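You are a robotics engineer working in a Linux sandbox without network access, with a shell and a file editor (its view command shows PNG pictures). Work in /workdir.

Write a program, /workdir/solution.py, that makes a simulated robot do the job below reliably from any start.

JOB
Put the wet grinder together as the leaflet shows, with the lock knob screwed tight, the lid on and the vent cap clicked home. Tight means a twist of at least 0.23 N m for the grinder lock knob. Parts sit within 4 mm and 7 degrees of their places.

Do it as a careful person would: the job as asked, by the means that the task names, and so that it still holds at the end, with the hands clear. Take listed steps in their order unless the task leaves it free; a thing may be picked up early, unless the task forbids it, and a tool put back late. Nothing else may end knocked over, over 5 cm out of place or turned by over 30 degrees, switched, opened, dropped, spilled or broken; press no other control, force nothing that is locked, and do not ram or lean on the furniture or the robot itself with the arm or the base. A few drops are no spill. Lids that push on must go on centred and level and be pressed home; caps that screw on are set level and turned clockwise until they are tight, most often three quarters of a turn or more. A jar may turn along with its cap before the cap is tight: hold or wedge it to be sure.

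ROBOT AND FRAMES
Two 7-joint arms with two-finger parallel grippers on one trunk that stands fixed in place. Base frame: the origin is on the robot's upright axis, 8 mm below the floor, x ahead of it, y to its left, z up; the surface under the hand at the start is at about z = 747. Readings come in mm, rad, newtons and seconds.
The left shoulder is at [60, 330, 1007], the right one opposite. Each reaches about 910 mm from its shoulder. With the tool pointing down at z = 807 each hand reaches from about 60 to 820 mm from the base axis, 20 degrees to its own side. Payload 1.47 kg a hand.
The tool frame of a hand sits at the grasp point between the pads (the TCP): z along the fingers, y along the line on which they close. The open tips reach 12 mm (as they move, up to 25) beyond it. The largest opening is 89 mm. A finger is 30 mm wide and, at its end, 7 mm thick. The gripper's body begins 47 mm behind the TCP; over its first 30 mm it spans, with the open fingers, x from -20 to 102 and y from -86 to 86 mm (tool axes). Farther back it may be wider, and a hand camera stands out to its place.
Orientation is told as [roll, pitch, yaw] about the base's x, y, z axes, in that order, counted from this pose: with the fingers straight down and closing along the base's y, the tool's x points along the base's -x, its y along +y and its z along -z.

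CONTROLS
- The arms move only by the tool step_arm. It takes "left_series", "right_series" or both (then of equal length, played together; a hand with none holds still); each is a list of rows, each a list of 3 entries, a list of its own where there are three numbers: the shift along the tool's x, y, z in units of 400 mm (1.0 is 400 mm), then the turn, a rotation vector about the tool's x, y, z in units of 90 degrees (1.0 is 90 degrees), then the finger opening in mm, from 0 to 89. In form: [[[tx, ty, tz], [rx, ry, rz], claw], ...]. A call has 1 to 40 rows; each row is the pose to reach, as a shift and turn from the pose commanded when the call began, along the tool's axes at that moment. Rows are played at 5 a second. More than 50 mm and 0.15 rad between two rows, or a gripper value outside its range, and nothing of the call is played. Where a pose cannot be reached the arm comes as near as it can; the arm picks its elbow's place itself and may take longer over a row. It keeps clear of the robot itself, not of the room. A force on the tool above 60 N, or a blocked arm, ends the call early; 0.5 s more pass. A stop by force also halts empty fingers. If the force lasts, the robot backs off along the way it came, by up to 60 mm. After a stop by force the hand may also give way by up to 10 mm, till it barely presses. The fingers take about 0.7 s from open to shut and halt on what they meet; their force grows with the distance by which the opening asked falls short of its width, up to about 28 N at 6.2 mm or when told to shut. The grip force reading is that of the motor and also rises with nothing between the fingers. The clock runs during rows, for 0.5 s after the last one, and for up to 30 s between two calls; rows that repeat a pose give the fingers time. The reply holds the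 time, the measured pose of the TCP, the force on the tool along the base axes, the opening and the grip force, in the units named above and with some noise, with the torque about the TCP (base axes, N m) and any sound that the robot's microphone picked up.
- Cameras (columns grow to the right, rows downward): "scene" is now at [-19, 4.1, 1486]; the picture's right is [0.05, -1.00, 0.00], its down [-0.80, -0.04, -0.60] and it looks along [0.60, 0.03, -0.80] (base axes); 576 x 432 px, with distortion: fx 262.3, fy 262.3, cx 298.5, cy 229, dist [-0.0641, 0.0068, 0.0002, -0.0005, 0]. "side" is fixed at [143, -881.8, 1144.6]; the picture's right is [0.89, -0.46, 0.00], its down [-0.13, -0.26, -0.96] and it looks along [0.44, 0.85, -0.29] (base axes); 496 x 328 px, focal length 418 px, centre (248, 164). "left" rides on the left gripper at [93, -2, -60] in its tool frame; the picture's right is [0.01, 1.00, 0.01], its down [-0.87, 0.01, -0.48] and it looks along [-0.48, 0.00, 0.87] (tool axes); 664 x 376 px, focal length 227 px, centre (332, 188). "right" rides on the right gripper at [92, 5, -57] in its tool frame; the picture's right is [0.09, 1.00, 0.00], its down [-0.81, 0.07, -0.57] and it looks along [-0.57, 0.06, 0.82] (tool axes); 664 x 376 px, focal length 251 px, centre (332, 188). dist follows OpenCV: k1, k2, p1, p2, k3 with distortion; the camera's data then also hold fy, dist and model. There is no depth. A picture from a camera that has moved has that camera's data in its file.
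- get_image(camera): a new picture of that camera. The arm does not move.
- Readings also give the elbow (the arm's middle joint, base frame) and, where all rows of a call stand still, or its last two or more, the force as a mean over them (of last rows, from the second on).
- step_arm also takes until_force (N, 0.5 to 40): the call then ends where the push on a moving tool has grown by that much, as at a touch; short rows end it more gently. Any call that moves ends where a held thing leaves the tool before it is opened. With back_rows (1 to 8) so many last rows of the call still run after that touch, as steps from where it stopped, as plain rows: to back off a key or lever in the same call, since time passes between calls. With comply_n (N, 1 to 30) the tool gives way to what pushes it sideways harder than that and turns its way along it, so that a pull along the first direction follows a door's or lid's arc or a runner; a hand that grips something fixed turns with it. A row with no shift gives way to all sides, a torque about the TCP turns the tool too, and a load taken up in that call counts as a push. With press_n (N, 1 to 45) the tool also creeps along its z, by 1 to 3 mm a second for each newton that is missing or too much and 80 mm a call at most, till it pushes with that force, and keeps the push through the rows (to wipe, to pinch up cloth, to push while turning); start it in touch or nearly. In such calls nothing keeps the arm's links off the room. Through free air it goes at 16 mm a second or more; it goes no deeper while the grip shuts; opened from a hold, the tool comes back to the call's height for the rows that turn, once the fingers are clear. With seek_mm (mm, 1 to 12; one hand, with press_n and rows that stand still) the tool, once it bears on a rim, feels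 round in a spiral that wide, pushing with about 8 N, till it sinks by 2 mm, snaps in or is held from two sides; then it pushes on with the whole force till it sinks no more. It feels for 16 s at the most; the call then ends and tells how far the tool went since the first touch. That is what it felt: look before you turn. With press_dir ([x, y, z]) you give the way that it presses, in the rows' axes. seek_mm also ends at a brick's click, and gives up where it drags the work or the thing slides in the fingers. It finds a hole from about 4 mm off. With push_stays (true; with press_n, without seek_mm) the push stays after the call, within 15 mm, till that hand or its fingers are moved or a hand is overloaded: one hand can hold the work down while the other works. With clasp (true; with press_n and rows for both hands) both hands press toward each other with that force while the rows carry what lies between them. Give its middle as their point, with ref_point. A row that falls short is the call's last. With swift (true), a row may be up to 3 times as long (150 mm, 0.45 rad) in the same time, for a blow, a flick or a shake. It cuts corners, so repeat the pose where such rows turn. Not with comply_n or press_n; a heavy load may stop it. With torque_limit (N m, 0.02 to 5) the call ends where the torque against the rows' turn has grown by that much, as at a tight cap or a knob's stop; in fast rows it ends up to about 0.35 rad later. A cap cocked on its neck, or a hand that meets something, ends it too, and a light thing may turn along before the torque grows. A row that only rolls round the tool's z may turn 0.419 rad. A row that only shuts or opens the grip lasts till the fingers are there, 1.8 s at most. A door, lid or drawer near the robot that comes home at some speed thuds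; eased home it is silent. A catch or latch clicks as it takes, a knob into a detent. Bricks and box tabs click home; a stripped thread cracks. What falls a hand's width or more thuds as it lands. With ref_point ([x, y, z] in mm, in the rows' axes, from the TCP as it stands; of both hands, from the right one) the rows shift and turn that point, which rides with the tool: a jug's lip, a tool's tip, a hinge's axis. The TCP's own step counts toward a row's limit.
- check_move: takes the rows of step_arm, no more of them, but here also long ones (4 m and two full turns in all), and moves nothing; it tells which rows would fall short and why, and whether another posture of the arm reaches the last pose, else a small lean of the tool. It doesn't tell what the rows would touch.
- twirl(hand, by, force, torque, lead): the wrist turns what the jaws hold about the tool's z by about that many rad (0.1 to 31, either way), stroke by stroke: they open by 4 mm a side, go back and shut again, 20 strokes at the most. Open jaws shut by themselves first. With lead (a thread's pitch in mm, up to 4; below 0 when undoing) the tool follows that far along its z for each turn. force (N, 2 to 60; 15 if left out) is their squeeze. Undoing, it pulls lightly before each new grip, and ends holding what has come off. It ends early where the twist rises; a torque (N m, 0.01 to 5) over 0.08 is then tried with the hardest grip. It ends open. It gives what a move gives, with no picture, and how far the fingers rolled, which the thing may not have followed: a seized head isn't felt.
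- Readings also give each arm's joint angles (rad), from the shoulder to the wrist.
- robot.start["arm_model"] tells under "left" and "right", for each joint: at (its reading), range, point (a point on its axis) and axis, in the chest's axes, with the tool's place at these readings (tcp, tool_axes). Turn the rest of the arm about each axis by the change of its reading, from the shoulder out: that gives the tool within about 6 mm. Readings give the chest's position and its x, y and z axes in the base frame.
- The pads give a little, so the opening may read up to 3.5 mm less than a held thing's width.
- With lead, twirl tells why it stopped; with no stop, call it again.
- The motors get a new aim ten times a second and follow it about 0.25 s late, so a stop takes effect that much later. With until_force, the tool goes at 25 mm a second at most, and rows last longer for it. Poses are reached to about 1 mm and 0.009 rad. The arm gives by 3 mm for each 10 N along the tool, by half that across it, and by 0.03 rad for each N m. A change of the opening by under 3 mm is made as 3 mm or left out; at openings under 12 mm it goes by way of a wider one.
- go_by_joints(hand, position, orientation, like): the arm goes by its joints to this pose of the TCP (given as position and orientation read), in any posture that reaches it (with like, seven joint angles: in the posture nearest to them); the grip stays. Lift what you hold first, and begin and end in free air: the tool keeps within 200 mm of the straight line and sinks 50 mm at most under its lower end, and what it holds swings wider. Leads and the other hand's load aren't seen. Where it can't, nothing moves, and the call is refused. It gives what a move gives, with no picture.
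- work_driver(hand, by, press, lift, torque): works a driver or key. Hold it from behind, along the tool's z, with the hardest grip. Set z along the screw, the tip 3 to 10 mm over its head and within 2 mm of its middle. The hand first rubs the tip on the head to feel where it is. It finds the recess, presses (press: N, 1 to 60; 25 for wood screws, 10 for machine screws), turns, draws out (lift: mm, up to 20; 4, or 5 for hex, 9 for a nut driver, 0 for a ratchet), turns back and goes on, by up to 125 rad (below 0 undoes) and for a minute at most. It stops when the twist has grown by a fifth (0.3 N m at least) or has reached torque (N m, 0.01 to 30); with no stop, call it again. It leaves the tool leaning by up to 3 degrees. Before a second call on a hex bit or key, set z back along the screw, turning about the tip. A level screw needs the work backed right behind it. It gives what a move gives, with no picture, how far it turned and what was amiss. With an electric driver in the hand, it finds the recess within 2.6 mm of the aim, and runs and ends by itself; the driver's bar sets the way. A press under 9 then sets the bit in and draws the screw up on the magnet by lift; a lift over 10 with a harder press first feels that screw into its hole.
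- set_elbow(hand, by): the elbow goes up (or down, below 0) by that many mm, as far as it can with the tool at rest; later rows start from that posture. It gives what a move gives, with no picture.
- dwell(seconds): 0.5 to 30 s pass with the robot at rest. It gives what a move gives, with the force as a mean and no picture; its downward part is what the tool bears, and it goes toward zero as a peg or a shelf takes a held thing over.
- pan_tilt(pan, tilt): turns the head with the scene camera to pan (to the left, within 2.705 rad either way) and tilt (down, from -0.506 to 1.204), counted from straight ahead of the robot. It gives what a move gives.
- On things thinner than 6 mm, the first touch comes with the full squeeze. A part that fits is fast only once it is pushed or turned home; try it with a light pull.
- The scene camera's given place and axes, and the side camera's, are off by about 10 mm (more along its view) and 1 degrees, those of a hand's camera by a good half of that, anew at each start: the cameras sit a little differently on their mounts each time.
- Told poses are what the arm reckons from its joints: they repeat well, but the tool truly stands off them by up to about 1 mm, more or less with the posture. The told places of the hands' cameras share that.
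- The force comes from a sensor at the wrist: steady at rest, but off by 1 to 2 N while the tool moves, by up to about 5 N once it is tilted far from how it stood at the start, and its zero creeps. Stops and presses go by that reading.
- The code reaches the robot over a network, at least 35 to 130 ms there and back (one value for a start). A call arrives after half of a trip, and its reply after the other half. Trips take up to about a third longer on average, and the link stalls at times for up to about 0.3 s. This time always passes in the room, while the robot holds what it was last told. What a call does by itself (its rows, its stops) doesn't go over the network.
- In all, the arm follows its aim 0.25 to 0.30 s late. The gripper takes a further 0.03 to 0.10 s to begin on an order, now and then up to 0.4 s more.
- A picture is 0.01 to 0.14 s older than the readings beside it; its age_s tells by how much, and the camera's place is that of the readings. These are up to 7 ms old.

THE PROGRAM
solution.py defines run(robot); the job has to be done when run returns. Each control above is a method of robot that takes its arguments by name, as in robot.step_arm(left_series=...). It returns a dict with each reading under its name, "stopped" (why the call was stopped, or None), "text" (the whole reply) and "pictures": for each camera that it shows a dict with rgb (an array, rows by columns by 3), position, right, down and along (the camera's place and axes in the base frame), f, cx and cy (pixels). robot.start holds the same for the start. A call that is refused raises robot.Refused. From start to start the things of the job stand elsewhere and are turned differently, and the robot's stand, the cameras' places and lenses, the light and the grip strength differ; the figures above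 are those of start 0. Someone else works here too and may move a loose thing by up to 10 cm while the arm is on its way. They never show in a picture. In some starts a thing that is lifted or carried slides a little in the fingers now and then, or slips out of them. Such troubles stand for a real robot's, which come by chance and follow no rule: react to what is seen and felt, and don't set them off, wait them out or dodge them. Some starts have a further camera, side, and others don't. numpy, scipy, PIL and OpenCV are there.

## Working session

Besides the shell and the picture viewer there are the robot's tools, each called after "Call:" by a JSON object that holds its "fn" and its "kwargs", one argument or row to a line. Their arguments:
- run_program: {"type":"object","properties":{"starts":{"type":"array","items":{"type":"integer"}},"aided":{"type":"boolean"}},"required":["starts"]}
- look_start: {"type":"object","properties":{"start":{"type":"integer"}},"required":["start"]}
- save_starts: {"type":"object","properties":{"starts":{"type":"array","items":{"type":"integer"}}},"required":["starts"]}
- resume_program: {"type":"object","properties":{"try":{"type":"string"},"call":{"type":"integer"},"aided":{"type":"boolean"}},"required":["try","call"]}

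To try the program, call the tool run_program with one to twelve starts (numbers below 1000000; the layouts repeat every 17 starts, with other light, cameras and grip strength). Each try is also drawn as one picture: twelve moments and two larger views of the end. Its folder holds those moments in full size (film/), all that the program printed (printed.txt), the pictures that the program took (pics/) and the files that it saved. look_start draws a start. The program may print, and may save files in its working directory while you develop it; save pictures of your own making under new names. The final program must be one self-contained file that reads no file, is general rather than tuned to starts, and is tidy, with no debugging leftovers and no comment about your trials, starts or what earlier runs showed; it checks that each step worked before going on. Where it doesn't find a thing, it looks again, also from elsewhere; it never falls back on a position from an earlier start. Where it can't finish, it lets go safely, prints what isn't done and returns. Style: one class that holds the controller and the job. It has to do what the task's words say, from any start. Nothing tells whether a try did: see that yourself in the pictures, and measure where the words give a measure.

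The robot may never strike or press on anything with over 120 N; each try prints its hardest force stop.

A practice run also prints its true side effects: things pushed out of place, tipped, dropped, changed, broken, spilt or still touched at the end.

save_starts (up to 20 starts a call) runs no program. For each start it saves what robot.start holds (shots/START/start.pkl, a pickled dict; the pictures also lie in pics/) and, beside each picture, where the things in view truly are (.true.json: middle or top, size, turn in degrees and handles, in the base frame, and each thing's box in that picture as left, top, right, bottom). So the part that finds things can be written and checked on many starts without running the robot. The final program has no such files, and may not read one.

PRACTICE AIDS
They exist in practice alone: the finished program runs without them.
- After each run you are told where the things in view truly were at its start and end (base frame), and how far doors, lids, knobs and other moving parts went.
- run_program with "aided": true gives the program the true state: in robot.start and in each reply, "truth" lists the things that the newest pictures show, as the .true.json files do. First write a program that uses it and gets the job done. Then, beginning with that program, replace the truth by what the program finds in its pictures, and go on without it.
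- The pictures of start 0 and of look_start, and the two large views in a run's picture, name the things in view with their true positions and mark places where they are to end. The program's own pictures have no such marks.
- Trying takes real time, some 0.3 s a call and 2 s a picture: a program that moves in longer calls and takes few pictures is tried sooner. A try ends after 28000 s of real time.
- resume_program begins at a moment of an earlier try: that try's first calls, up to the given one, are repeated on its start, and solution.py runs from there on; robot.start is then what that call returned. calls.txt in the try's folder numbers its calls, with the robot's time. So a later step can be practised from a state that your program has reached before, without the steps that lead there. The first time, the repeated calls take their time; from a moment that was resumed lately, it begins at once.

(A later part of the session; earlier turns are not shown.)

```bash
cd /workdir && cat src/e_job.py
```

```text
    # Choosing a grasp

    def part(self, kind):
        return next(part for part in self.parts if part.kind == kind)

    def loose(self, kind):
        return [part for part in self.parts if part.kind == kind and not part.done]

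    def twins(self, part):
        return [twin for twin in self.loose(part.kind) if twin is not part and twin.pose is not None]

    def seat(self, part, slot=None):
        """The pose of a part once it is mounted, in its own slot of the holder or in another."""
        height, slot = KINDS[part.kind].seat, part.slot if slot is None else slot
        if part.kind in SLOTS:
            radius = {"stone": 46.5, "wiper": 48.4}[part.kind] * self.scale
            holder = self.part("holder").pose
            return shift(*holder[:2, 3], self.level(height)) @ turn("z", heading(holder) + slot + 90) @ shift(-radius)
        return self.place(y=SOCKET_Y if part.kind == "vent" else 0, z=height) @ turn("z", 90)

    def seated(self, part):
        return mismatch(part.kind, part.pose, self.seat(part)) < 3

    def options(self, arm, part, frame, holds, rise, sway=0):
        """For each hold the tool poses that it allows with the part at a frame, and what they cost the arm."""
        solids = self.solids(without=part)
        tools = frame @ symmetries(part.kind) @ np.array([hold.tool for hold in holds])[:, None]
        costs = np.where(tools[..., 2, 2] < -0.35, 0, np.inf)
        sways = np.array([about(frame[:3, 3], angle) for angle in {-sway, sway}])
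        for move in (*sways, shift(z=rise)):
            some = np.isfinite(costs)
            if some.any():
                costs[some] = np.maximum(costs[some], self.strain(arm, move @ tools[some], solids))
        for hand, missed in part.misses:
            costs += (hand == arm.name) * (0.5 + 3 * (np.einsum("...ij,ij", tools[..., :3, :3], missed[:3, :3]) > 2.9))
        return [Record(tools=poses, costs=cost, width=hold.width, solids=solids, sways=sways)
                for poses, cost, hold in zip(tools, costs, holds)]

    def cheapest(self, option, spare, shorts=(0,), bound=np.inf, early=3):
        """The best of an option's tool poses that leaves the hand room: its cost, the pose, and the height short of it."""
        best, opening = Record(cost=np.inf), min(option.width + spare, WIDE_OPEN)
        for k in np.argsort(option.costs):
            if option.costs[k] >= min(bound, best.cost):
                break
            raised = np.array([shift(z=short) for short in shorts]) @ option.tools[k]
            room = np.min([self.clearance(sway @ raised, opening, option.solids[THINGS]) for sway in option.sways], 0)
            ground = np.minimum(*(self.clearance(raised, width, option.solids[GROUND]) for width in (option.width, opening)))
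            costs = option.costs[k] + early * np.array(shorts) / max(*shorts, 1) + np.maximum(0, 8 - room) ** 2 / 15
            costs[(room < self.margin) | (ground < 0)] = np.inf
            if costs.min() < best.cost:
                best = Record(cost=costs.min(), tool=option.tools[k], short=shorts[costs.argmin()])
        return best

    def plan(self, part, source, target, mounting=True, like=None):
        """The best arm and hold to take a part from one pose to another, or None.

        With like, an earlier plan, only its arm and holds from its side are considered.
        """
        spec = KINDS[part.kind]
        rise, sway, shorts = ((spec.hover - spec.seat) * self.scale, spec.sway, spec.shorts) if mounting else (50, 0, (0,))
        holds = [hold for hold in grasps(part.kind, self.scale) if not like or hold.side == like.hold.side]
        choices = [(hold.cost + takes.costs.min() + gives.costs.min(), arm, hold, takes, gives)
                   for arm in ([like.arm] if like else self.arms.values())
                   for hold, takes, gives in zip(holds, self.options(arm, part, source, holds, 50),
                                                 self.options(arm, part, target, holds, rise, sway))]
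        best, bound = None, np.inf
        for least, arm, hold, takes, gives in sorted(choices, key=first):
            if least >= bound:
                break
            take = self.cheapest(takes, spec.spare, bound=bound - hold.cost - gives.costs.min())
            if take.cost < np.inf:
                give = self.cheapest(gives, 6, shorts, bound - hold.cost - take.cost, spec.early)
                if hold.cost + take.cost + give.cost < bound:
                    bound = hold.cost + take.cost + give.cost
                    best = Record(cost=bound, arm=arm, hold=hold, take=take, give=give, target=target)
        return best

    def stopover(self, part, seat):
        """A plan that puts a part on a free spot of the board, from where it can be mounted.

        A wiper topples easily, so the same fingers best stay round it: the plan then holds the onward plan.
        """
        if not self.plan(part, shift(z=150) @ seat, seat):
            self.margin = GRAZING
            raise Setback(f"no hand gets the {part.kind} to its place")
        half, axis = np.array(KINDS[part.kind].half) * self.scale, abs(part.pose[2, :3]).argmax()
        stances = [shift(z=half[2])]
        if axis != 2:
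            square = Rotation.align_vectors(UP * np.sign(part.pose[2, axis]), part.pose[:3, axis])[0].as_matrix()
            stances.insert(0, pose(square @ part.pose[:3, :3], half[axis] * UP))
        spots = np.array([self.place(x, y) for x in range(-245, -130, 22) for y in range(-360, 300, 22)])
        places = spots[:, :3, 3] + 2 * UP
        merit = gaps(places, self.solids(without=part)[THINGS], 90.0)
        merit -= 0.1 * np.hypot(places[:, 0] - 430, 0.3 * (places[:, 1] - part.pose[1, 3]))
        for _ in range(5):
            k, found = merit.argmax(), []
            merit[np.linalg.norm(places - places[k], axis=1) < 90] = -np.inf
            for yaw, stance in itertools.product(range(0, 360, 45), stances):
                plan = self.plan(part, part.pose, spots[k] @ turn("z", yaw) @ stance, mounting=False)
                if plan:
                    tippy = part.kind == "wiper" and stance[2, 2] == 1
                    plan.onward = tippy and self.plan(part, plan.target, seat, like=plan)
                    onward = plan.onward or self.plan(part, plan.target, seat)
                    if onward:
                        found.append((plan.cost + onward.cost + 30 * (tippy and not plan.onward), plan))
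            if found:
                return min(found, key=first)[1]
        self.margin = GRAZING
        raise Hemmed(f"there is no hold on the {part.kind}")

    def choose(self, kind):
        """The part for a step, with its slot set.

        Of two alike, one that is at its seat, has toppled or stands outside its cradle goes first.
        """
        parts = [part for part in self.loose(kind) if part.pose is not None] or self.loose(kind)[:1]
        if kind not in SLOTS or parts[0].pose is None:
            return parts[0]
        taken = [part.slot for part in self.parts if part.kind == kind and part.done]
        pairs = [(part, slot) for part in parts for slot in SLOTS[kind] if slot not in taken]
        pairs = [(part, slot) for part, slot in pairs if aside(part.pose, self.seat(part, slot)) < 20] or pairs
        plans = [len(pairs) > 1 and self.plan(part, part.pose, self.seat(part, slot)) for part, slot in pairs]
        costs = np.array([plan.cost if plan else 100.0 for plan in plans])
        cradled = gaps(np.array([part.pose[:3, 3] * (1, 1, 0) for part, _ in pairs]), self.solids()[CRADLES]) < -3
        costs += 0.9 * costs[::-1] + 5 * cradled + [30 * part.setbacks - 50 * toppled(kind, part.pose) for part, _ in pairs]
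        part, slot = pairs[costs.argmin()]
        part.slot = slot
        return part

    # Feeling the way down

    def press(self, arm, goal, limit, axis, sway):
        """Pushes down to the height of a pose with a limited force. Tells how far the tool sank.

        The tool gives way sideways and sways about an upright axis, which takes the friction off.
        """
        top = height = self.tool(arm.name)[2, 3]
        drift, depth, stalls = arm.aim[:2, 3] - goal[:2, 3], 2.0, 0
        for count in range(40):
            middle = shift(*drift, height - depth - goal[2, 3]) @ goal
            angles = sway * np.array([0.5, 1, 0.3, -0.3, -1, -0.5, 0]) if sway and count else [0, 0]
            played = self.follow(arm, [about(axis, angle) @ middle for angle in angles])
            force = self.reading(arm, "ft_force") - arm.bias
            sunk, height = height - self.tool(arm.name)[2, 3], self.tool(arm.name)[2, 3]
            stalls = stalls + 1 if (force[2] > 0.85 * limit or depth == 23) and sunk < 0.4 else 0
            if not played or height < goal[2, 3] + 0.5 or stalls == 2 or (force[2] < 1.2 and top - height > 1.5):
                break
            drift = np.clip(drift + np.clip(force[:2] / 8, -1, 1), -4, 4)
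            depth = min(depth + min(3 + force[2] / 8, (limit - force[2]) / 1.8), 23,
                        height - goal[2, 3] + 1 + min(force[2], limit) / 1.5)
        self.glide(arm, pose(goal[:3, :3], self.tool(arm.name)[:3, 3]), speed=40)
        return top - height if played else 0

    def search(self, arm, goal):
        """Taps round the spot where the held part is stuck until it sinks. Tells whether it did."""
        stuck = arm.aim
        for x, y, _ in np.vstack([circle(1.0, 0, 6), circle(2.0, 0, 10)]):
            self.glide(arm, shift(x, y, 1.5) @ stuck, speed=10, until_force=6)
            depth = max(goal[2, 3], stuck[2, 3] - 3)
            self.glide(arm, pose(goal[:3, :3], (*arm.aim[:2, 3], depth)), speed=6, until_force=3)
            if self.tool(arm.name)[2, 3] < stuck[2, 3] - 1.3:
                return True
        self.glide(arm, shift(z=1) @ stuck, speed=10, until_force=6)
        return False

    def lower(self, arm, final, short):
        """Lowers the held part, slowly near its gates, to the tool's final pose or so far short of it.

        Tells whether it got far enough to be let go.
        """
        spec, seat = KINDS[arm.held.kind], final[2, 3]
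        gates = [seat + (gate - spec.seat) * self.scale for gate in (*spec.gates, spec.seat)]
        goal = shift(z=short or -8) @ final
        for _ in range(40):
            height = arm.aim[2, 3]
            if height < goal[2, 3] + 0.5:
                return True
            near = [gate - 4 for gate in gates if gate - 3.5 < height <= gate + 3.5]
            end = max([goal[2, 3]] + (near or [gate + 3 for gate in gates if gate + 3.5 < height]))
            if self.glide(arm, pose(goal[:3, :3], (*arm.aim[:2, 3], end)), speed=7 if near else 25, until_force=3):
                continue
            if arm.aim[2, 3] < seat + min(spec.slack, 8) and spec.push <= GENTLE:
                return True
            sunk = self.press(arm, goal, spec.push, (goal @ arm.hold)[:3, 3], spec.sway)
            if arm.aim[2, 3] < seat + (spec.slack if sunk < 1 else min(spec.slack, 8)):
                return True
            if sunk < 1 and not self.search(arm, goal):
                break
        return False

    # Handling

    def seize(self, arm, part, hold):
        """Shuts the fingers on a part."""
        if abs(self.grip(arm, hold.width - 10) - hold.width + 1) > 4.5:
            raise Setback(f"the fingers missed the {part.kind}")
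        arm.held, arm.hold, arm.width = part, inverse(hold.tool), hold.width
        arm.source, self.snapped = arm.aim @ arm.hold, False

    def lift(self, arm):
        self.nudge(arm, 14 * UP, speed=35)
        self.nudge(arm, 40 * UP, speed=100)
        self.note(arm, arm.held, "lifted")

    def release(self, arm):
        """Opens the fingers a little and draws the hand up."""
        part, arm.held = arm.held, None
        if part:
            part.pose = self.tool(arm.name) @ arm.hold
        self.grip(arm, self.reading(arm, "opening") + 7)
        self.nudge(arm, 20 * UP, speed=25, until_force=6)
        self.rise(arm)

    def set_down(self, arm, frame):
        """Stands the held part at a pose on the board or the table."""
        tool = frame @ inverse(arm.hold)
        self.travel(arm, shift(z=45) @ tool)
        if self.glide(arm, shift(z=10) @ tool, speed=25, until_force=3):
            self.glide(arm, shift(z=-8) @ tool, speed=8, until_force=2.5)

    def reach_down(self, arm, part, take):
        """Lowers the open fingers round a part."""
        if not self.glide(arm, shift(z=4) @ take, speed=25, until_force=3):
            raise Hemmed(f"the fingers met something at the {part.kind}")
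        if not self.glide(arm, take, speed=10, until_force=3):
            self.nudge(arm, UP)

    def unmoved(self, arm, part, planned, leeway):
        """Looks at a part from close by. Tells whether it lies about as it was thought to."""
        if not self.sight(part, self.picture(arm)):
            part.decoys.append(part.pose)
            raise Setback(f"the {part.kind} is not where it was")
        part.home, part.decoys = None, []
        return mismatch(part.kind, planned, part.pose) < leeway

    def pick(self, part, seat):
        """Picks a part up for its seat, as it is last seen from close by. Gives the plan."""
        for leeway in (3, 4, 5, 7):
            plan, planned = self.plan(part, part.pose, seat) or self.stopover(part, seat), part.pose
            arm, grasp = plan.arm, inverse(planned) @ plan.take.tool
            part.tried = [(arm.name, plan.take.tool), (arm.name, plan.give.tool)]
            opening = plan.hold.width + KINDS[part.kind].spare
            self.glide(arm, arm.aim, claw=max(opening, 60))
            self.travel(arm, shift(z=50) @ plan.take.tool)
            if self.unmoved(arm, part, planned, leeway):
                self.glide(arm, shift(z=25) @ unspun(part.kind, part.pose, planned) @ grasp, speed=60, claw=opening, wait=1)
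                if self.unmoved(arm, part, planned, leeway):
                    self.reach_down(arm, part, unspun(part.kind, part.pose, planned) @ grasp)
                    self.seize(arm, part, plan.hold)
                    self.lift(arm)
                    return plan
            self.rise(arm)
        raise Setback(f"the {part.kind} does not stay in one place")

    def fetch(self, part, seat):
        """Gets a part into a hand in a hold that suits its seat, changing the hold on the board if need be."""
        for _ in range(3):
            plan = self.pick(part, seat)
            if plan.target is seat:
                return plan
            arm = plan.arm
            self.set_down(arm, plan.give.tool @ arm.hold)
            arm.held, part.pose = None, plan.target
            if plan.onward:
                self.grip(arm, plan.hold.width + 4)
                self.glide(arm, plan.onward.take.tool, speed=30, wait=1)
                self.note(arm, part, "pivoted")
                self.seize(arm, part, plan.onward.hold)
                self.lift(arm)
                return plan.onward
            self.release(arm)
        raise Setback(f"no hold suits the {part.kind}")

    def carry(self, plan):
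        """Takes the held part over its seat, with a look at both. Gives the tool's pose with the part seated."""
        arm, kind, holder = plan.arm, plan.arm.held.kind, self.part("holder")
        rise = (KINDS[kind].hover - KINDS[kind].seat) * self.scale
        turned = inverse(plan.target) @ plan.give.tool @ inverse(plan.hold.tool)
        back = -35 * unit(np.cross(UP, plan.give.tool[:3, 1]))
        lookout = self.reachable(arm, [shift(*share * back[:2], rise + more) @ plan.give.tool
                                       for share in (1, 0) for more in (30, 15, 0)])
        self.travel(arm, lookout)
        view = self.picture(arm)
        self.sight_held(arm, view)
        if kind != "drum":
            self.sight_base([view], 4)
        if kind in SLOTS and not self.sight(holder, view, 2 * PLAIN):
            for view in self.looks(arm, (holder.pose[:3, 3], 240, 0, 5)):
                self.sight(holder, view, 2 * PLAIN)
            self.travel(arm, lookout)
        final = self.seat(arm.held) @ turned @ inverse(arm.hold)
        self.glide(arm, self.reachable(arm, [shift(z=rise + more) @ final for more in (30, 20, 10, 0)]))
        self.glide(arm, shift(z=rise) @ final, speed=80, wait=2)
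        arm.bias = self.reading(arm, "ft_force")
        self.note(arm, arm.held, "hover")
        return final

    def put_on(self, part):
        """Fetches a part and lowers it onto its seat. Gives the arm, which still holds it."""
        plan = self.fetch(part, self.seat(part))
        for _ in range(2):
            if self.lower(plan.arm, self.carry(plan), plan.give.short):
                return plan.arm
            self.rise(plan.arm)
        raise Setback(f"the {part.kind} sticks above its place")

    def come_over(self, part, seat, holds, spare, shorts=(0,)):
        """Brings the hand that suits best over a seat. Gives the arm, the hold and its pose at the seat."""
        spec = KINDS[part.kind]
        rise = (spec.hover - spec.seat) * self.scale
        best, bound = None, np.inf
        for arm in self.arms.values():
            for hold, gives in zip(holds, self.options(arm, part, seat, holds, rise, spec.sway)):
                extra = hold.cost + distance(arm.aim, seat) / 500
                give = self.cheapest(gives, spare, shorts, bound - extra)
                if give.cost + extra < bound:
                    best, bound = (arm, hold, give), give.cost + extra
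        if not best:
            self.margin = GRAZING
            raise Setback(f"no hand gets at the {part.kind}")
        arm, hold, give = best
        self.travel(arm, shift(z=rise) @ give.tool)
        self.grip(arm, hold.width + spare)
        arm.bias = self.reading(arm, "ft_force")
        return arm, hold, give

    def work_down(self, part, seat):
        """Takes a new hold of a part that is on its way to its seat and lowers it. Gives the arm."""
        height = part.pose[2, 3] - seat[2, 3]
        shorts = [short for short in KINDS[part.kind].shorts if short <= height - 8] or [0]
        arm, hold, give = self.come_over(part, seat, grasps(part.kind, self.scale), 8, shorts)
        self.glide(arm, shift(z=min(height + 25, arm.aim[2, 3] - give.tool[2, 3])) @ give.tool, speed=70)
        self.reach_down(arm, part, shift(z=height + 1) @ give.tool)
        self.seize(arm, part, hold)
        self.lower(arm, give.tool, give.short)
        return arm

    def touch(self, part, frame, spots):
        """Sets the shut fingers on one of some spots of a part. Gives the arm and the tool's pose with the part at a frame."""
        holds = [Record(tool=spot @ attitude(0, lean) @ shift(15, 0, -tip_reach(0)), width=0, cost=((lean - 20) / 15) ** 2)
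                 for lean in range(5, 50, 5) for spot in spots]
        arm, _, give = self.come_over(part, frame, holds, 0)
        if self.glide(arm, shift(z=12) @ give.tool, speed=25, until_force=3):
            self.glide(arm, shift(z=-14) @ give.tool, speed=8, until_force=2.5)
        return arm, give.tool

    def drag(self, part):
        """Draws a part that is hemmed in toward open space, with the fingertips on its top."""
        skin, things = apply(part.pose, self.skin(part.kind)), self.solids(without=part)[THINGS]
        ways = circle(40, 0, 18)
        room = gaps(skin + np.linspace(ways / 3, ways, 3)[:, :, None], things)
        way = ways[np.argmax(gaps(part.pose[:3, 3] + ways + 60 * UP, things, 120.0) + 5 * room.min(2).clip(max=3).mean(0))]
        top = inverse(part.pose) @ shift(*part.pose[:2, 3], skin[:, 2].max())
        arm, _ = self.touch(part, part.pose, [top @ turn("z", side) for side in range(-90, 91, 45)])
        self.nudge(arm, -2.5 * UP)
        self.nudge(arm, way - UP, speed=15, until_force=GENTLE)
        self.note(arm, part, f"dragged {way.round()}")
        self.nudge(arm, 30 * UP, speed=60)

    def click(self, arm):
        """Pushes down until something has snapped in, aiming toward the shoulder because the arm gives outward."""
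        way = unit(0.22 * unit((arm.points[0] - arm.aim[:3, 3]) * (1, 1, 0)) - UP)
        for force in (0.6 * FIRM, FIRM):
            if not self.snapped:
                self.glide(arm, arm.aim, wait=11, press_n=force, press_dir=(way @ arm.aim[:3, :3]).tolist())

    def push_home(self, part):
        """Presses a part onto its seat with the fingertips, firmly if it is to click, and notes how high it stands."""
        top, seat = KINDS[part.kind].half[2] * self.scale, self.seat(part)
        arm, home = self.touch(part, seat, [shift(z=top) @ turn("z", side) for side in (0, 180)])
        if arm.aim[2, 3] > home[2, 3] + 2.5:
            self.press(arm, shift(z=-8) @ home, GENTLE, seat[:3, 3], 0)
        if part.fastenings:
            self.click(arm)
            part.fastenings = 0 if self.snapped else part.fastenings - 1
        part.pose = shift(z=self.tool(arm.name)[2, 3] - home[2, 3]) @ seat
        self.note(arm, part, f"pushed {(part.pose - seat)[2, 3]:.1f} {part.fastenings}")
        self.nudge(arm, (15 + 45 * (part.kind == "vent")) * UP, speed=60, wait=1)
        arm.aim = self.tool(arm.name)
        self.rise(arm)

    def twist(self, arm, axis):
        """The torque on the tool about an upright axis, in N m."""
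        lever = (self.tool(arm.name)[:3, 3] - axis) / 1000
        return self.reading(arm, "torque")[2] + np.cross(lever, self.reading(arm, "ft_force") - arm.bias)[2]

    def strokes(self, arm, knob, axis):
        """The pose from which the hand best turns the knob, and the angle of a stroke: whole lobes of it."""
        angles = np.arange(-150, 151, 10)
        tools = np.array([about(axis, angle) @ shift(z=-6) @ arm.aim for angle in angles])
        solids = self.solids(without=knob)
        bad = ~np.isfinite(self.strain(arm, tools, solids)) | (self.clearance(tools, arm.width + 9, solids[LEAFLET]) < 12)
        low = max([-160, *angles[bad & (angles < 0)]]) + 35
        high = min([160, *angles[bad & (angles > 0)]]) - 10
        stroke = np.clip(45 * ((high - low) // 45), 45, 135)
        self.note(arm, knob, f"range {low} {high} stroke {stroke}")
        return about(axis, np.clip(stroke / 2, low + stroke, high)) @ arm.aim, stroke

    def screw(self, arm):
        """Turns the knob, which stands on the thread, clockwise stroke by stroke until it is tight.

        The knob drags the holder through its play on the shaft, so a small turn back centres that again.
        """
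        knob, axis, entry, hard = arm.held, self.base[:3, 3], arm.aim, 0
        knob.pose, arm.held = self.tool(arm.name) @ arm.hold, None
        start, stroke = self.strokes(arm, knob, axis)
        self.nudge(arm, -2.5 * UP)
        self.orbit(arm, axis, heading(start @ inverse(arm.aim)))
        self.orbit(arm, axis, -stroke, torque_limit=TIGHT)
        self.nudge(arm, 2 * UP)
        for _ in range(int(9 * 360 / stroke)):
            self.glide(arm, arm.aim, claw=arm.width + 9)
            self.orbit(arm, axis, heading(start @ inverse(arm.aim)))
            arm.aim, start = self.tool(arm.name), shift(z=-stroke / 360) @ start
            self.glide(arm, start, wait=1)
            zero = self.twist(arm, axis)
            if abs(self.grip(arm, 0) - arm.width) > 4:
                raise Setback("the knob came off the thread")
            stopped = not self.orbit(arm, axis, -stroke, stroke / 360, torque_limit=TIGHT)
            twists = [0, self.twist(arm, axis) - zero]
            while stopped and len(twists) < 8 and min(twists[-2:]) < TIGHT:
                self.orbit(arm, axis, -4, wait=2)
                twists.append(self.twist(arm, axis) - zero)
            hard += max(twists) > 0.75 * TIGHT
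            if max(twists) > 0.2: self.note(arm, knob, f"twists {np.round(twists, 2)}")
            if min(twists[-2:]) > TIGHT or hard == 3:
                self.orbit(arm, axis, 14, wait=1)
                self.grip(arm, arm.width + 9)
                self.orbit(arm, axis, heading(entry @ inverse(arm.aim)))
                return
        raise Setback("the knob does not get tight")

    # The job

    def back_off(self):
        """Puts back what a hand holds and draws the hands into free air."""
        for arm in self.arms.values():
            if arm.held:
                self.rise(arm)
                self.set_down(arm, arm.source)
            if self.reading(arm, "opening") > arm.claw + 2:
                self.release(arm)
            self.rise(arm)

    def advance(self, part):
        """Does the next thing that a part needs. Tells whether it is known to be in place.

        A stone hardly shows against the drum's floor, so for it the height that the hand feels counts.
        """
        if self.seated(part) and not part.fastenings:
            return True
        if not (part.kind == "vent" and self.seated(part)):
            threaded = aside(part.pose, self.seat(part)) < 4 and part.kind not in ("vent", "lid")
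            arm = self.work_down(part, self.seat(part)) if threaded else self.put_on(part)
            if part.kind == "knob":
                self.screw(arm)
                part.fastenings = 0
            self.release(arm)
        if part.kind == "vent" or (part.kind == "stone" and not self.seated(part)):
            self.push_home(part)
        return part.kind == "stone" and -6 < (part.pose - self.seat(part))[2, 3] < 3.5

    def mount(self, kind):
        """Works on one step of the leaflet until a look shows that it is done."""
        self.margin, hemmed = ROOMY, 0
        part = self.choose(kind)
        for attempt in range(14):
            try:
                if attempt or part.pose is None:
                    self.back_off()
                    self.locate(part)
                    part = self.choose(kind)
                if hemmed == 3:
                    hemmed = 1
                    self.drag(part)
                elif self.advance(part):
                    part.pose, part.done = self.seat(part), True
                    return
            except Setback as setback:
                if "dev drop" in str(setback): self.trace("SETBACK", str(setback)); continue
                print(f"Trying again: {setback}.")
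                part.misses, part.tried, part.setbacks = part.misses + part.tried, [], part.setbacks + 1
                hemmed += isinstance(setback, Hemmed) and part.pose[2, 3] < self.level(DECK)
                self.trace("SETBACK", str(setback))
        raise Setback(f"the {kind} could not be put on")

    def work(self):
        """Does the whole job, and leaves the hands empty and clear whatever comes of it."""
        steps = list(STEPS)
        try:
            self.survey()
            while steps:
                self.mount(steps[0])
                steps.pop(0)
            print("The grinder is put together.")
        except Exception as trouble:
            if not isinstance(trouble, Setback): DEBUG.append(print(__import__("traceback").format_exc()))
            print(f"Stopped: {trouble}. Not done: {', '.join(steps)}.")
        try:
            self.back_off()
            for arm in self.arms.values():
                self.travel(arm, arm.rest)
        except Setback as setback:
            print(f"The hands stay where they are: {setback}.")


def run(robot):
    Assembler(robot).work()
```

```bash
cd /workdir && cat src/a_geometry.py
```

```text
"""Puts a wet grinder together with two arms and their hand cameras.

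Lengths are in mm, angles in degrees, forces in N, and poses are 4 x 4 matrices.
Sizes of the grinder are nominal: they are multiplied by a scale that is measured.
The grinder's frame has its origin where the shaft's axis meets the work board,
x away from its front, y away from the motor tower and z up. A part's frame sits
in the middle of its bounding box, with z up as it is mounted.
"""
import itertools
from dataclasses import dataclass, field
from functools import lru_cache
from types import SimpleNamespace as Record

import cv2
import numpy as np
from scipy.optimize import least_squares
from scipy.sparse.csgraph import dijkstra
from scipy.spatial.transform import Rotation

HANDS = ("left", "right")
PLAN, UP = np.eye(3)[:2], np.eye(3)[2]
WIDE_OPEN, GENTLE, FIRM, TIGHT = 89.0, 7.0, 44.0, 0.42
ROOMY, GRAZING = 1.5, -3.0
LENS = np.array([93.0, 0.0, -59.0])
ROUGH_BOARD, CELL, PLAIN = 753.0, 3.0, 0.1

TABLE, DECK, TOWER_TOP, SOCKET_TOP = -11.3, 51.0, 126.0, 134.0
ROUND_TOP, FLATS_TOP, RIM_TOP, SHAFT_TOP = 152.0, 163.0, 172.3, 218.0
SOCKET_Y = -145.5

# What stands fast in the grinder's frame, as prisms: middle, half sizes, top and corner radius.
FIXTURES = (
    (-81, -35, 900, 1500, TABLE, 0), (-80.2, -37.5, 198, 377, 0, 0),
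    (240, -25, 105, 230, 70, 0), (260, -25, 85, 230, 160, 0), (285, -25, 60, 230, 260, 0),
    (0, -46.9, 94, 145.5, DECK, 25), (0, SOCKET_Y, 78, 41, TOWER_TOP, 8), (-3, SOCKET_Y, 79, 41, TOWER_TOP - 10, 8),
    (0, SOCKET_Y, 21.3, 21.3, SOCKET_TOP, 21.3), (0, 0, 7.5, 7.5, FLATS_TOP, 7.5), (0, 0, 3.8, 3.8, SHAFT_TOP, 3.8),
    (-161, -130.5, 28, 9, 13, 0), (-161, -84, 28, 9, 13, 0), (-159, 4, 24, 18, 7, 0), (-159, 101, 24, 18, 7, 0),
)
GROUND, BOARD_ONLY, LEAFLET, CRADLES, THINGS = slice(0, 2), slice(1, 2), slice(2, 5), slice(11, 15), slice(2, None)


@dataclass
class Kind:
    """What is known of one kind of part."""

    half: tuple             # half sizes
    seat: float             # height of its middle when it is mounted
    hover: float            # height from which it is lowered
    gates: tuple            # heights at which it enters something
    lean: float             # the best lean of the hand that holds it
    dips: tuple             # how deep the fingertips reach from its middle, the best first
    slack: float            # how far above its seat it may be let go if it sticks
    shorts: tuple = (0,)    # heights above its seat from which it slides home by itself
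    early: float = 3        # the cost of letting go at the highest of these
    sway: float = 6         # how far it is twisted to and fro under a push
    period: float = 1       # the turn after which it looks the same
    push: float = GENTLE    # the hardest push while it is held
    spare: float = 14       # how much wider than the part the fingers open
    blur: float = 0         # how much too high it may seem on its seat


@dataclass(eq=False)
class Part:
    """What is known of one part at this moment."""

    kind: str
    fastenings: int                               # how many more times it is to be screwed or pressed
    pose: np.ndarray = None
    home: np.ndarray = None                       # where it was before it went missing
    slot: float = 0
    done: bool = False
    setbacks: int = 0
    decoys: list = field(default_factory=list)    # poses at which it was looked for in vain
    tried: list = field(default_factory=list)     # hands and tool poses of the present attempt
    misses: list = field(default_factory=list)    # those of attempts that failed

    @property
    def plain(self):
        """The least score of a fit that is believed. A wiper fits fairly well in wrong poses, too."""
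        return PLAIN + (self.kind == "wiper") * max(0, 0.11 - 0.02 * self.setbacks)


KINDS = {
    "seal": Kind((16.9, 16.9, 5.65), 56.8, 240, (223.6, 168.6), 52, (-4,), 95, (0, 70), sway=10, push=22),
    "coupling": Kind((23.5, 23.5, 8.5), 71.0, 243, (226.5, 171.5), 38, (-6.5,), 75, (0, 12, 24, 36, 48, 60), period=30),
    "drum": Kind((88.4, 88.4, 46.1), 125.3, 280, (264.1, 209.1), 32, (-8,), 30, sway=4),
    "bush": Kind((20.7, 20.7, 5.65), 104.0, 240, (223.6, 155.0), 35, (-4,), 48, (14, 21, 28, 36, 45), blur=22),
    "holder": Kind((27.7, 27.7, 27.3), 136.9, 262, (245.3, 200.0, 176.0, 145.0), 30, (0,), 5, sway=3, period=180),
    "stone": Kind((27.2, 31.0, 31.0), 129.2, 218, (171.5,), 5, (-9, -5), 32, (0, 6, 12, 18, 24, 30), 11, sway=2, period=360),
    "wiper": Kind((30.0, 5.65, 31.5), 132.6, 219, (184.0,), 15, (8, 19), 38, (0, 8, 16, 24, 31, 36), 4.5, sway=2, period=360, spare=8),
    "keeper": Kind((27.2, 27.2, 5.2), 169.2, 240, (223.2,), 30, (-3.7,), 35),
    "spring": Kind((8.5, 8.5, 10.35), 184.7, 245, (228.4,), 28, (-7, 2), 20, (0, 8), blur=9),
    "collar": Kind((13.1, 13.1, 5.2), 200.3, 240, (223.2,), 26, (-3.7,), 10, blur=4),
    "knob": Kind((16.9, 16.9, 12.2), 217.3, 247, (230.2,), 28, (-8,), 11, sway=0, period=45),
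    "lid": Kind((91.0, 91.0, 21.6), 185.0, 262, (222.0, 190.0), 32, (9,), 2.5, sway=4, push=10),
    "vent": Kind((23.5, 23.5, 7.5), 137.2, 160, (141.5,), 15, (-3,), 3, sway=3, blur=4),
}

# How parts can topple, as turns about their own axes.
TOPPLED = {"holder": [("x", 90), ("y", 90)], "stone": [("y", -90), ("y", 57)], "spring": [("x", 90)],
           "wiper": [("x", side * angle) for side in (1, -1) for angle in (7, 18, 28, 38, 50, 72, 90)]}

# Holds for a part that has toppled or is hemmed in: width, side, lean, and where the fingers' foremost corner is.
SIDE_HOLDS = {
    "wiper": [(54.5, 90 * side, lean, (2.75, 3 * side, z)) for side in (1, -1)
              for lean, z in ((0, 14), (16, 19), (32, 25), (45, 27), (55, 29), (90, 48))],
    "spring": [(17, 0, 45, (7, 0, 8)), (17, 0, 57, (7, 0, 10)), (17, 0, 90, (7, 0, 15))],
}

# The leaflet's steps, and the sides of the holder that take a part, as angles.
STEPS = ("seal", "coupling", "drum", "bush", "holder", "stone", "stone", "wiper", "wiper",
         "keeper", "spring", "collar", "knob", "vent", "lid")
SLOTS = {"stone": (90, -90), "wiper": (0, 180)}
FASTENINGS = {"knob": 1, "vent": 3}
SEARCH_ORDER = ("drum", "wiper", "wiper", "keeper", "bush", "seal", "lid", "holder", "stone", "stone",
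                "coupling", "vent", "knob", "collar", "spring")

# How far a fit may move a part: shifts, turns and scale.
LEVEL, LEANING, TILTED = (5, 5, 0, 0, 0, 8, 0), (5, 5, 0, 1, 0, 8, 0), (5, 5, 1.5, 5, 5, 8, 0)
DEBUG = []


def first(items):
    return items[0]


def pose(rotation=np.eye(3), position=(0, 0, 0)):
    matrix = np.eye(4)
    matrix[:3, :3], matrix[:3, 3] = rotation, position
    return matrix


def shift(x=0.0, y=0.0, z=0.0):
    return pose(position=(x, y, z))


def turn(axis, angle):
    return pose(Rotation.from_euler(axis, angle, degrees=True).as_matrix())


def about(axis, angle):
    """A turn about an upright axis."""
    return shift(*axis[:2]) @ turn("z", angle) @ shift(*-axis[:2])


def inverse(frame):
    return pose(frame[:3, :3].T, -frame[:3, :3].T @ frame[:3, 3])


def poses_between(start, goal, shares):
    """Poses on the straight way from one pose to another."""
    step = inverse(start) @ goal
    twist = Rotation.from_matrix(step[:3, :3]).as_rotvec()
    return np.array([start @ pose(Rotation.from_rotvec(twist * k).as_matrix(), step[:3, 3] * k) for k in shares])


def apply(frames, points):
    """Points of one frame, or of each of a stack of frames, in the outer frame."""
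    return points @ np.swapaxes(frames[..., :3, :3], -1, -2) + frames[..., None, :3, 3]


def unit(vectors):
    return vectors / np.maximum(np.linalg.norm(vectors, axis=-1, keepdims=True), 1e-9)


def angle_between(a, b):
    return np.degrees(np.arccos(np.clip(unit(a) @ unit(b), -1, 1)))


def distance(a, b):
    return np.linalg.norm(a[:3, 3] - b[:3, 3])


def aside(a, b):
    """The level distance between two poses."""
    return np.linalg.norm(a[:2, 3] - b[:2, 3])


def plumb(a, b):
    """Whether one pose lies straight above or below another."""
    return np.allclose(a[:2], b[:2])


def heading(frame):
    return np.degrees(np.arctan2(frame[1, 0], frame[0, 0]))


def tilt(frame):
    return angle_between(frame[:3, 2], UP)


def attitude(azimuth, lean):
    """A hand that points down, its camera toward the azimuth and its wrist leaning back."""
    return turn("z", azimuth) @ turn("y", -lean) @ turn("x", 180)


def circle(radius, z, count):
    angles = (np.arange(count) + 0.5) * 2 * np.pi / count
    return np.c_[radius * np.cos(angles), radius * np.sin(angles), np.full(count, z)]


def box_points(low, high, spacing):
    axes = [np.linspace(a, b, int(np.ceil(abs(b - a) / spacing)) + 1) for a, b in zip(low, high)]
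    grid = np.stack(np.meshgrid(*axes), -1).reshape(-1, 3)
    return grid[(np.isclose(grid, low) | np.isclose(grid, high)).any(1)]


def tip_reach(opening):
    """How far the fingertips stand beyond the tool's origin."""
    return np.sqrt(54.9 ** 2 - (opening / 2 - 9) ** 2) - 29.9


def finger_pieces(opening):
    """Points on the convex pieces of both fingers, in the tool's frame."""
    y, z = opening / 2, tip_reach(opening)
    knuckle = np.array([0, y + 51 - opening * 0.11, z - 66 - opening * 0.18])
    link = np.linspace((0, y + 15, z - 43), knuckle, 9)
    pieces = [box_points((-15, y, z - 50), (15, y + 7, z), 5.1),
              box_points((-8, y + 7, z - 38), (8, y + 13, z - 13), 6.3),
              box_points((-15, y + 8, z - 56), (15, y + 18, z - 38), 7.6),
              np.vstack([link + (10, 0, 0), link, link - (10, 0, 0)])]
    return pieces + [piece * (1, -1, 1) for piece in pieces]


@lru_cache(maxsize=None)
def hand_points(opening):
    """Points on the skin of a hand with its camera, in the tool's frame."""
    body = box_points((-1, -52, -150), (1, 52, -45), 8)
    body = np.vstack([body * (k, 1, 1) for k in (1, 0.6, 0.2)])
    body = body[(abs(body[:, 0]) == 1) | (body[:, 2] == -45) | (abs(body[:, 1]) == 52)]
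    taper = (-45 - body[:, 2]) / 105
    body[:, 0] *= np.where(body[:, 0] > 0, 30 + 8 * taper, 20 + 18 * taper)
    camera = apply(shift(93, 0, -78) @ turn("y", -32), box_points((-19, -20, -17), (19, 20, 17), 8))
    strut = np.vstack([np.linspace((38, k, -113), (82, k, -86), 9) for k in (-7, 0, 7)])
    back = box_points((-58, -17, -118), (-30, 17, -80), 8)
    palm = box_points((-20, -20, -45), (30, 20, -45), 4)
    return np.vstack([*finger_pieces(opening), body, palm, camera, strut, back]).astype(np.float32)


def prism(frame, half_x, half_y, top, corner=0.0, wall=None):
    """An upright obstacle with a rounded rectangle as its plan, hollow if it has a wall."""
    angle = np.radians(heading(frame))
    axes = np.array([[np.cos(angle), -np.sin(angle)], [np.sin(angle), np.cos(angle)]])
    return Record(middle=frame[:2, 3].copy(), axes=axes, half=np.array([half_x, half_y]),
                  top=top, corner=corner, wall=wall)


def gaps(points, solids, most=60.0):
    """Each point's distance from the nearest solid, negative inside it."""
    flat = points.reshape(-1, 3)
    result = np.full(len(flat), most)
    for solid in solids:
        near = np.flatnonzero(flat[:, 2] < solid.top + most)
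        plan = abs((flat[near, :2] - solid.middle) @ solid.axes) - solid.half
        close = np.maximum(plan[:, 0], plan[:, 1]) < most
        near, (u, v) = near[close], plan[close].T + solid.corner
        side = np.hypot(np.maximum(u, 0), np.maximum(v, 0)) + np.minimum(np.maximum(u, v), 0) - solid.corner
        if solid.wall:
            side = abs(side + solid.wall / 2) - solid.wall / 2
        above = flat[near, 2] - solid.top
        gap = np.hypot(np.maximum(side, 0), np.maximum(above, 0)) + np.minimum(np.maximum(side, above), 0)
        result[near] = np.minimum(result[near], gap)
    return result.reshape(points.shape[:-1])


def forward(arm, joints):
    """Tool poses, joint points and joint axes for rows of joint angles."""
    count = len(joints)
    rotation, offset = np.tile(np.eye(3), (count, 1, 1)), np.zeros((count, 3))
    points, axes = [], []
    for point, axis, angles in zip(arm.points, arm.axes, (joints - arm.at).T):
        points.append(rotation @ point + offset)
        axes.append(rotation @ axis)
        cross, angles = np.cross(np.eye(3), axis), angles[:, None, None]
        rotation = rotation @ (np.eye(3) + np.sin(angles) * cross + (1 - np.cos(angles)) * (cross @ cross))
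        offset = points[-1] - rotation @ point
    frames = np.tile(np.eye(4), (count, 1, 1))
    frames[:, :3, :3], frames[:, :3, 3] = rotation, offset
    return frames @ arm.tool, np.stack(points, 1), np.stack(axes, 1)


def postures(arm, goals):
    """Elbow-up joint angles for tool poses, and whether each pose is well within reach."""
    goals = np.reshape(goals, (-1, 4, 4))
    flange = goals[:, :3, 3] - 247 * goals[:, :3, 2] - arm.points[0]
    bearing = np.arctan2(flange[:, 1], flange[:, 0])
    roll = (bearing - np.arctan2(goals[:, 0, 1], -goals[:, 1, 1]) + np.pi) % (2 * np.pi) - np.pi
    joints = np.tile([0, 0, 0, 1.9, 0, 0.9, 0], (len(goals), 1))
    joints[:, [0, 6]] = np.sign(arm.axes[0, 2]) * np.c_[bearing, roll]
    low, high = arm.limits[:, 0] + (0.2, 0.2, 0.2, 0.45, 0.2, 0.2, 0.2), arm.limits[:, 1] - 0.2
    relax = np.array([0.04, 0, 0.4, 0, 0.12, 0, 0.03])
    for step in range(34):
        frames, points, axes = forward(arm, joints)
        twist = Rotation.from_matrix(goals[:, :3, :3] @ frames[:, :3, :3].transpose(0, 2, 1))
        error = np.c_[(goals[:, :3, 3] - frames[:, :3, 3]) / 300, twist.as_rotvec()]
        columns = np.concatenate([np.cross(axes, frames[:, None, :3, 3] - points) / 300, axes], 2)
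        jacobian = columns.transpose(0, 2, 1)
        drift = -relax * joints * (step < 24)
        wanted = error[..., None] - jacobian @ drift[..., None]
        change = drift + (columns @ np.linalg.solve(jacobian @ columns + 0.002 * np.eye(6), wanted))[..., 0]
        joints = np.clip(joints + change / np.maximum(1, abs(change).max(1, keepdims=True) / 0.4), low, high)
    return joints, np.linalg.norm(error, axis=1) < 0.002


def symmetries(kind):
    """The turns that leave a part as it was."""
    if kind == "wiper":
        return np.array([pose()])
    if kind == "holder":
        return np.array([pose(), turn("z", 180)])
    if kind == "stone":
        return np.array([turn("x", angle) for angle in range(-180, 180, 6)])
    return np.array([turn("z", angle) for angle in range(-180, 180, 15)])


def grasps(kind, scale):
    """Ways to hold a part: the tool's pose in the part's frame, the width, the side it is held from and a cost."""
    spec = KINDS[kind]
    width = {"drum": 22.0, "lid": 51.0}.get(kind, 2 * spec.half[1]) * scale
    sides = {"holder": ((0, 0), (90, 0)),
             "stone": ((0, -2), (0, 5), (180, -6), (180, -14)),
             "wiper": ((0, -4), (0, -14), (180, -6), (180, -16))}.get(kind, ((0, 0),))
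    found = []
    for (side, along), lean, dip in itertools.product(sides, sorted({spec.lean, *range(-30, 65, 5)}), spec.dips):
        sign = 1 if lean >= 0 else -1
        rise = min(5.0, 0.22 * (spec.half[2] - dip))
        behind = sign * min(15.0, rise / max(np.tan(np.radians(abs(lean))), 1e-6))
        corner = shift(along * scale, 0, dip * scale) @ turn("z", side) @ shift(-behind)
        tool = corner @ attitude(0, lean) @ shift(sign * 15, 0, -tip_reach(width))
        cost = ((lean - spec.lean) / 15) ** 2 + abs(along + 4) / 20 + 2 * (dip != spec.dips[0])
        found.append(Record(tool=tool, width=width, side=side, cost=cost))
    for across, side, lean, corner in SIDE_HOLDS.get(kind, ()):
        tool = shift(*np.multiply(corner, scale)) @ attitude(side, lean) @ shift(-15, 0, -tip_reach(across * scale))
        found.append(Record(tool=tool, width=across * scale, side=side, cost=12))
    for face, side, lean in itertools.product((90, -90), (0, 180), (0, 15, 30)) if kind == "wiper" else ():
        corner = turn("x", face) @ shift(-4, 0, -3) @ turn("z", side) @ shift(lean / 3 - 15)
        tool = corner @ attitude(0, lean) @ shift(15, 0, -tip_reach(62 * scale))
        found.append(Record(tool=tool, width=62 * scale, side=None, cost=12 + lean / 15))
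    return found


def toppled(kind, frame):
    return abs(frame[2, 0]) > 0.5 if kind == "stone" else tilt(frame) > 15


def righted(kind, frame):
    """A pose without the slight lean of a wiper, which the fingers take out as they shut on its top."""
    if kind != "wiper" or tilt(frame) > 10:
        return frame
    return shift(*apply(frame, 25 * UP)[0, :2], frame[2, 3]) @ turn("z", heading(frame))


def mismatch(kind, a, b):
    """How far two poses of a part differ, counting a degree as half a millimetre."""
    axes = {"stone": [0], "wiper": [0, 2], "holder": [0, 2]}.get(kind, [2])
    return max(distance(a, b), *(angle_between(a[:3, k], b[:3, k]) / 2 for k in axes))


def unspun(kind, frame, earlier):
    """A pose of a round part without its spin against an earlier pose."""
    if kind in ("holder", "wiper"):
        return frame
    axis = 0 if kind == "stone" else 2
    return pose(Rotation.align_vectors(frame[:3, axis], earlier[:3, axis])[0].as_matrix() @ earlier[:3, :3], frame[:3, 3])


class Setback(Exception):
    """A step did not work."""


class Hemmed(Setback):
    """The fingers can't get round a part."""
```

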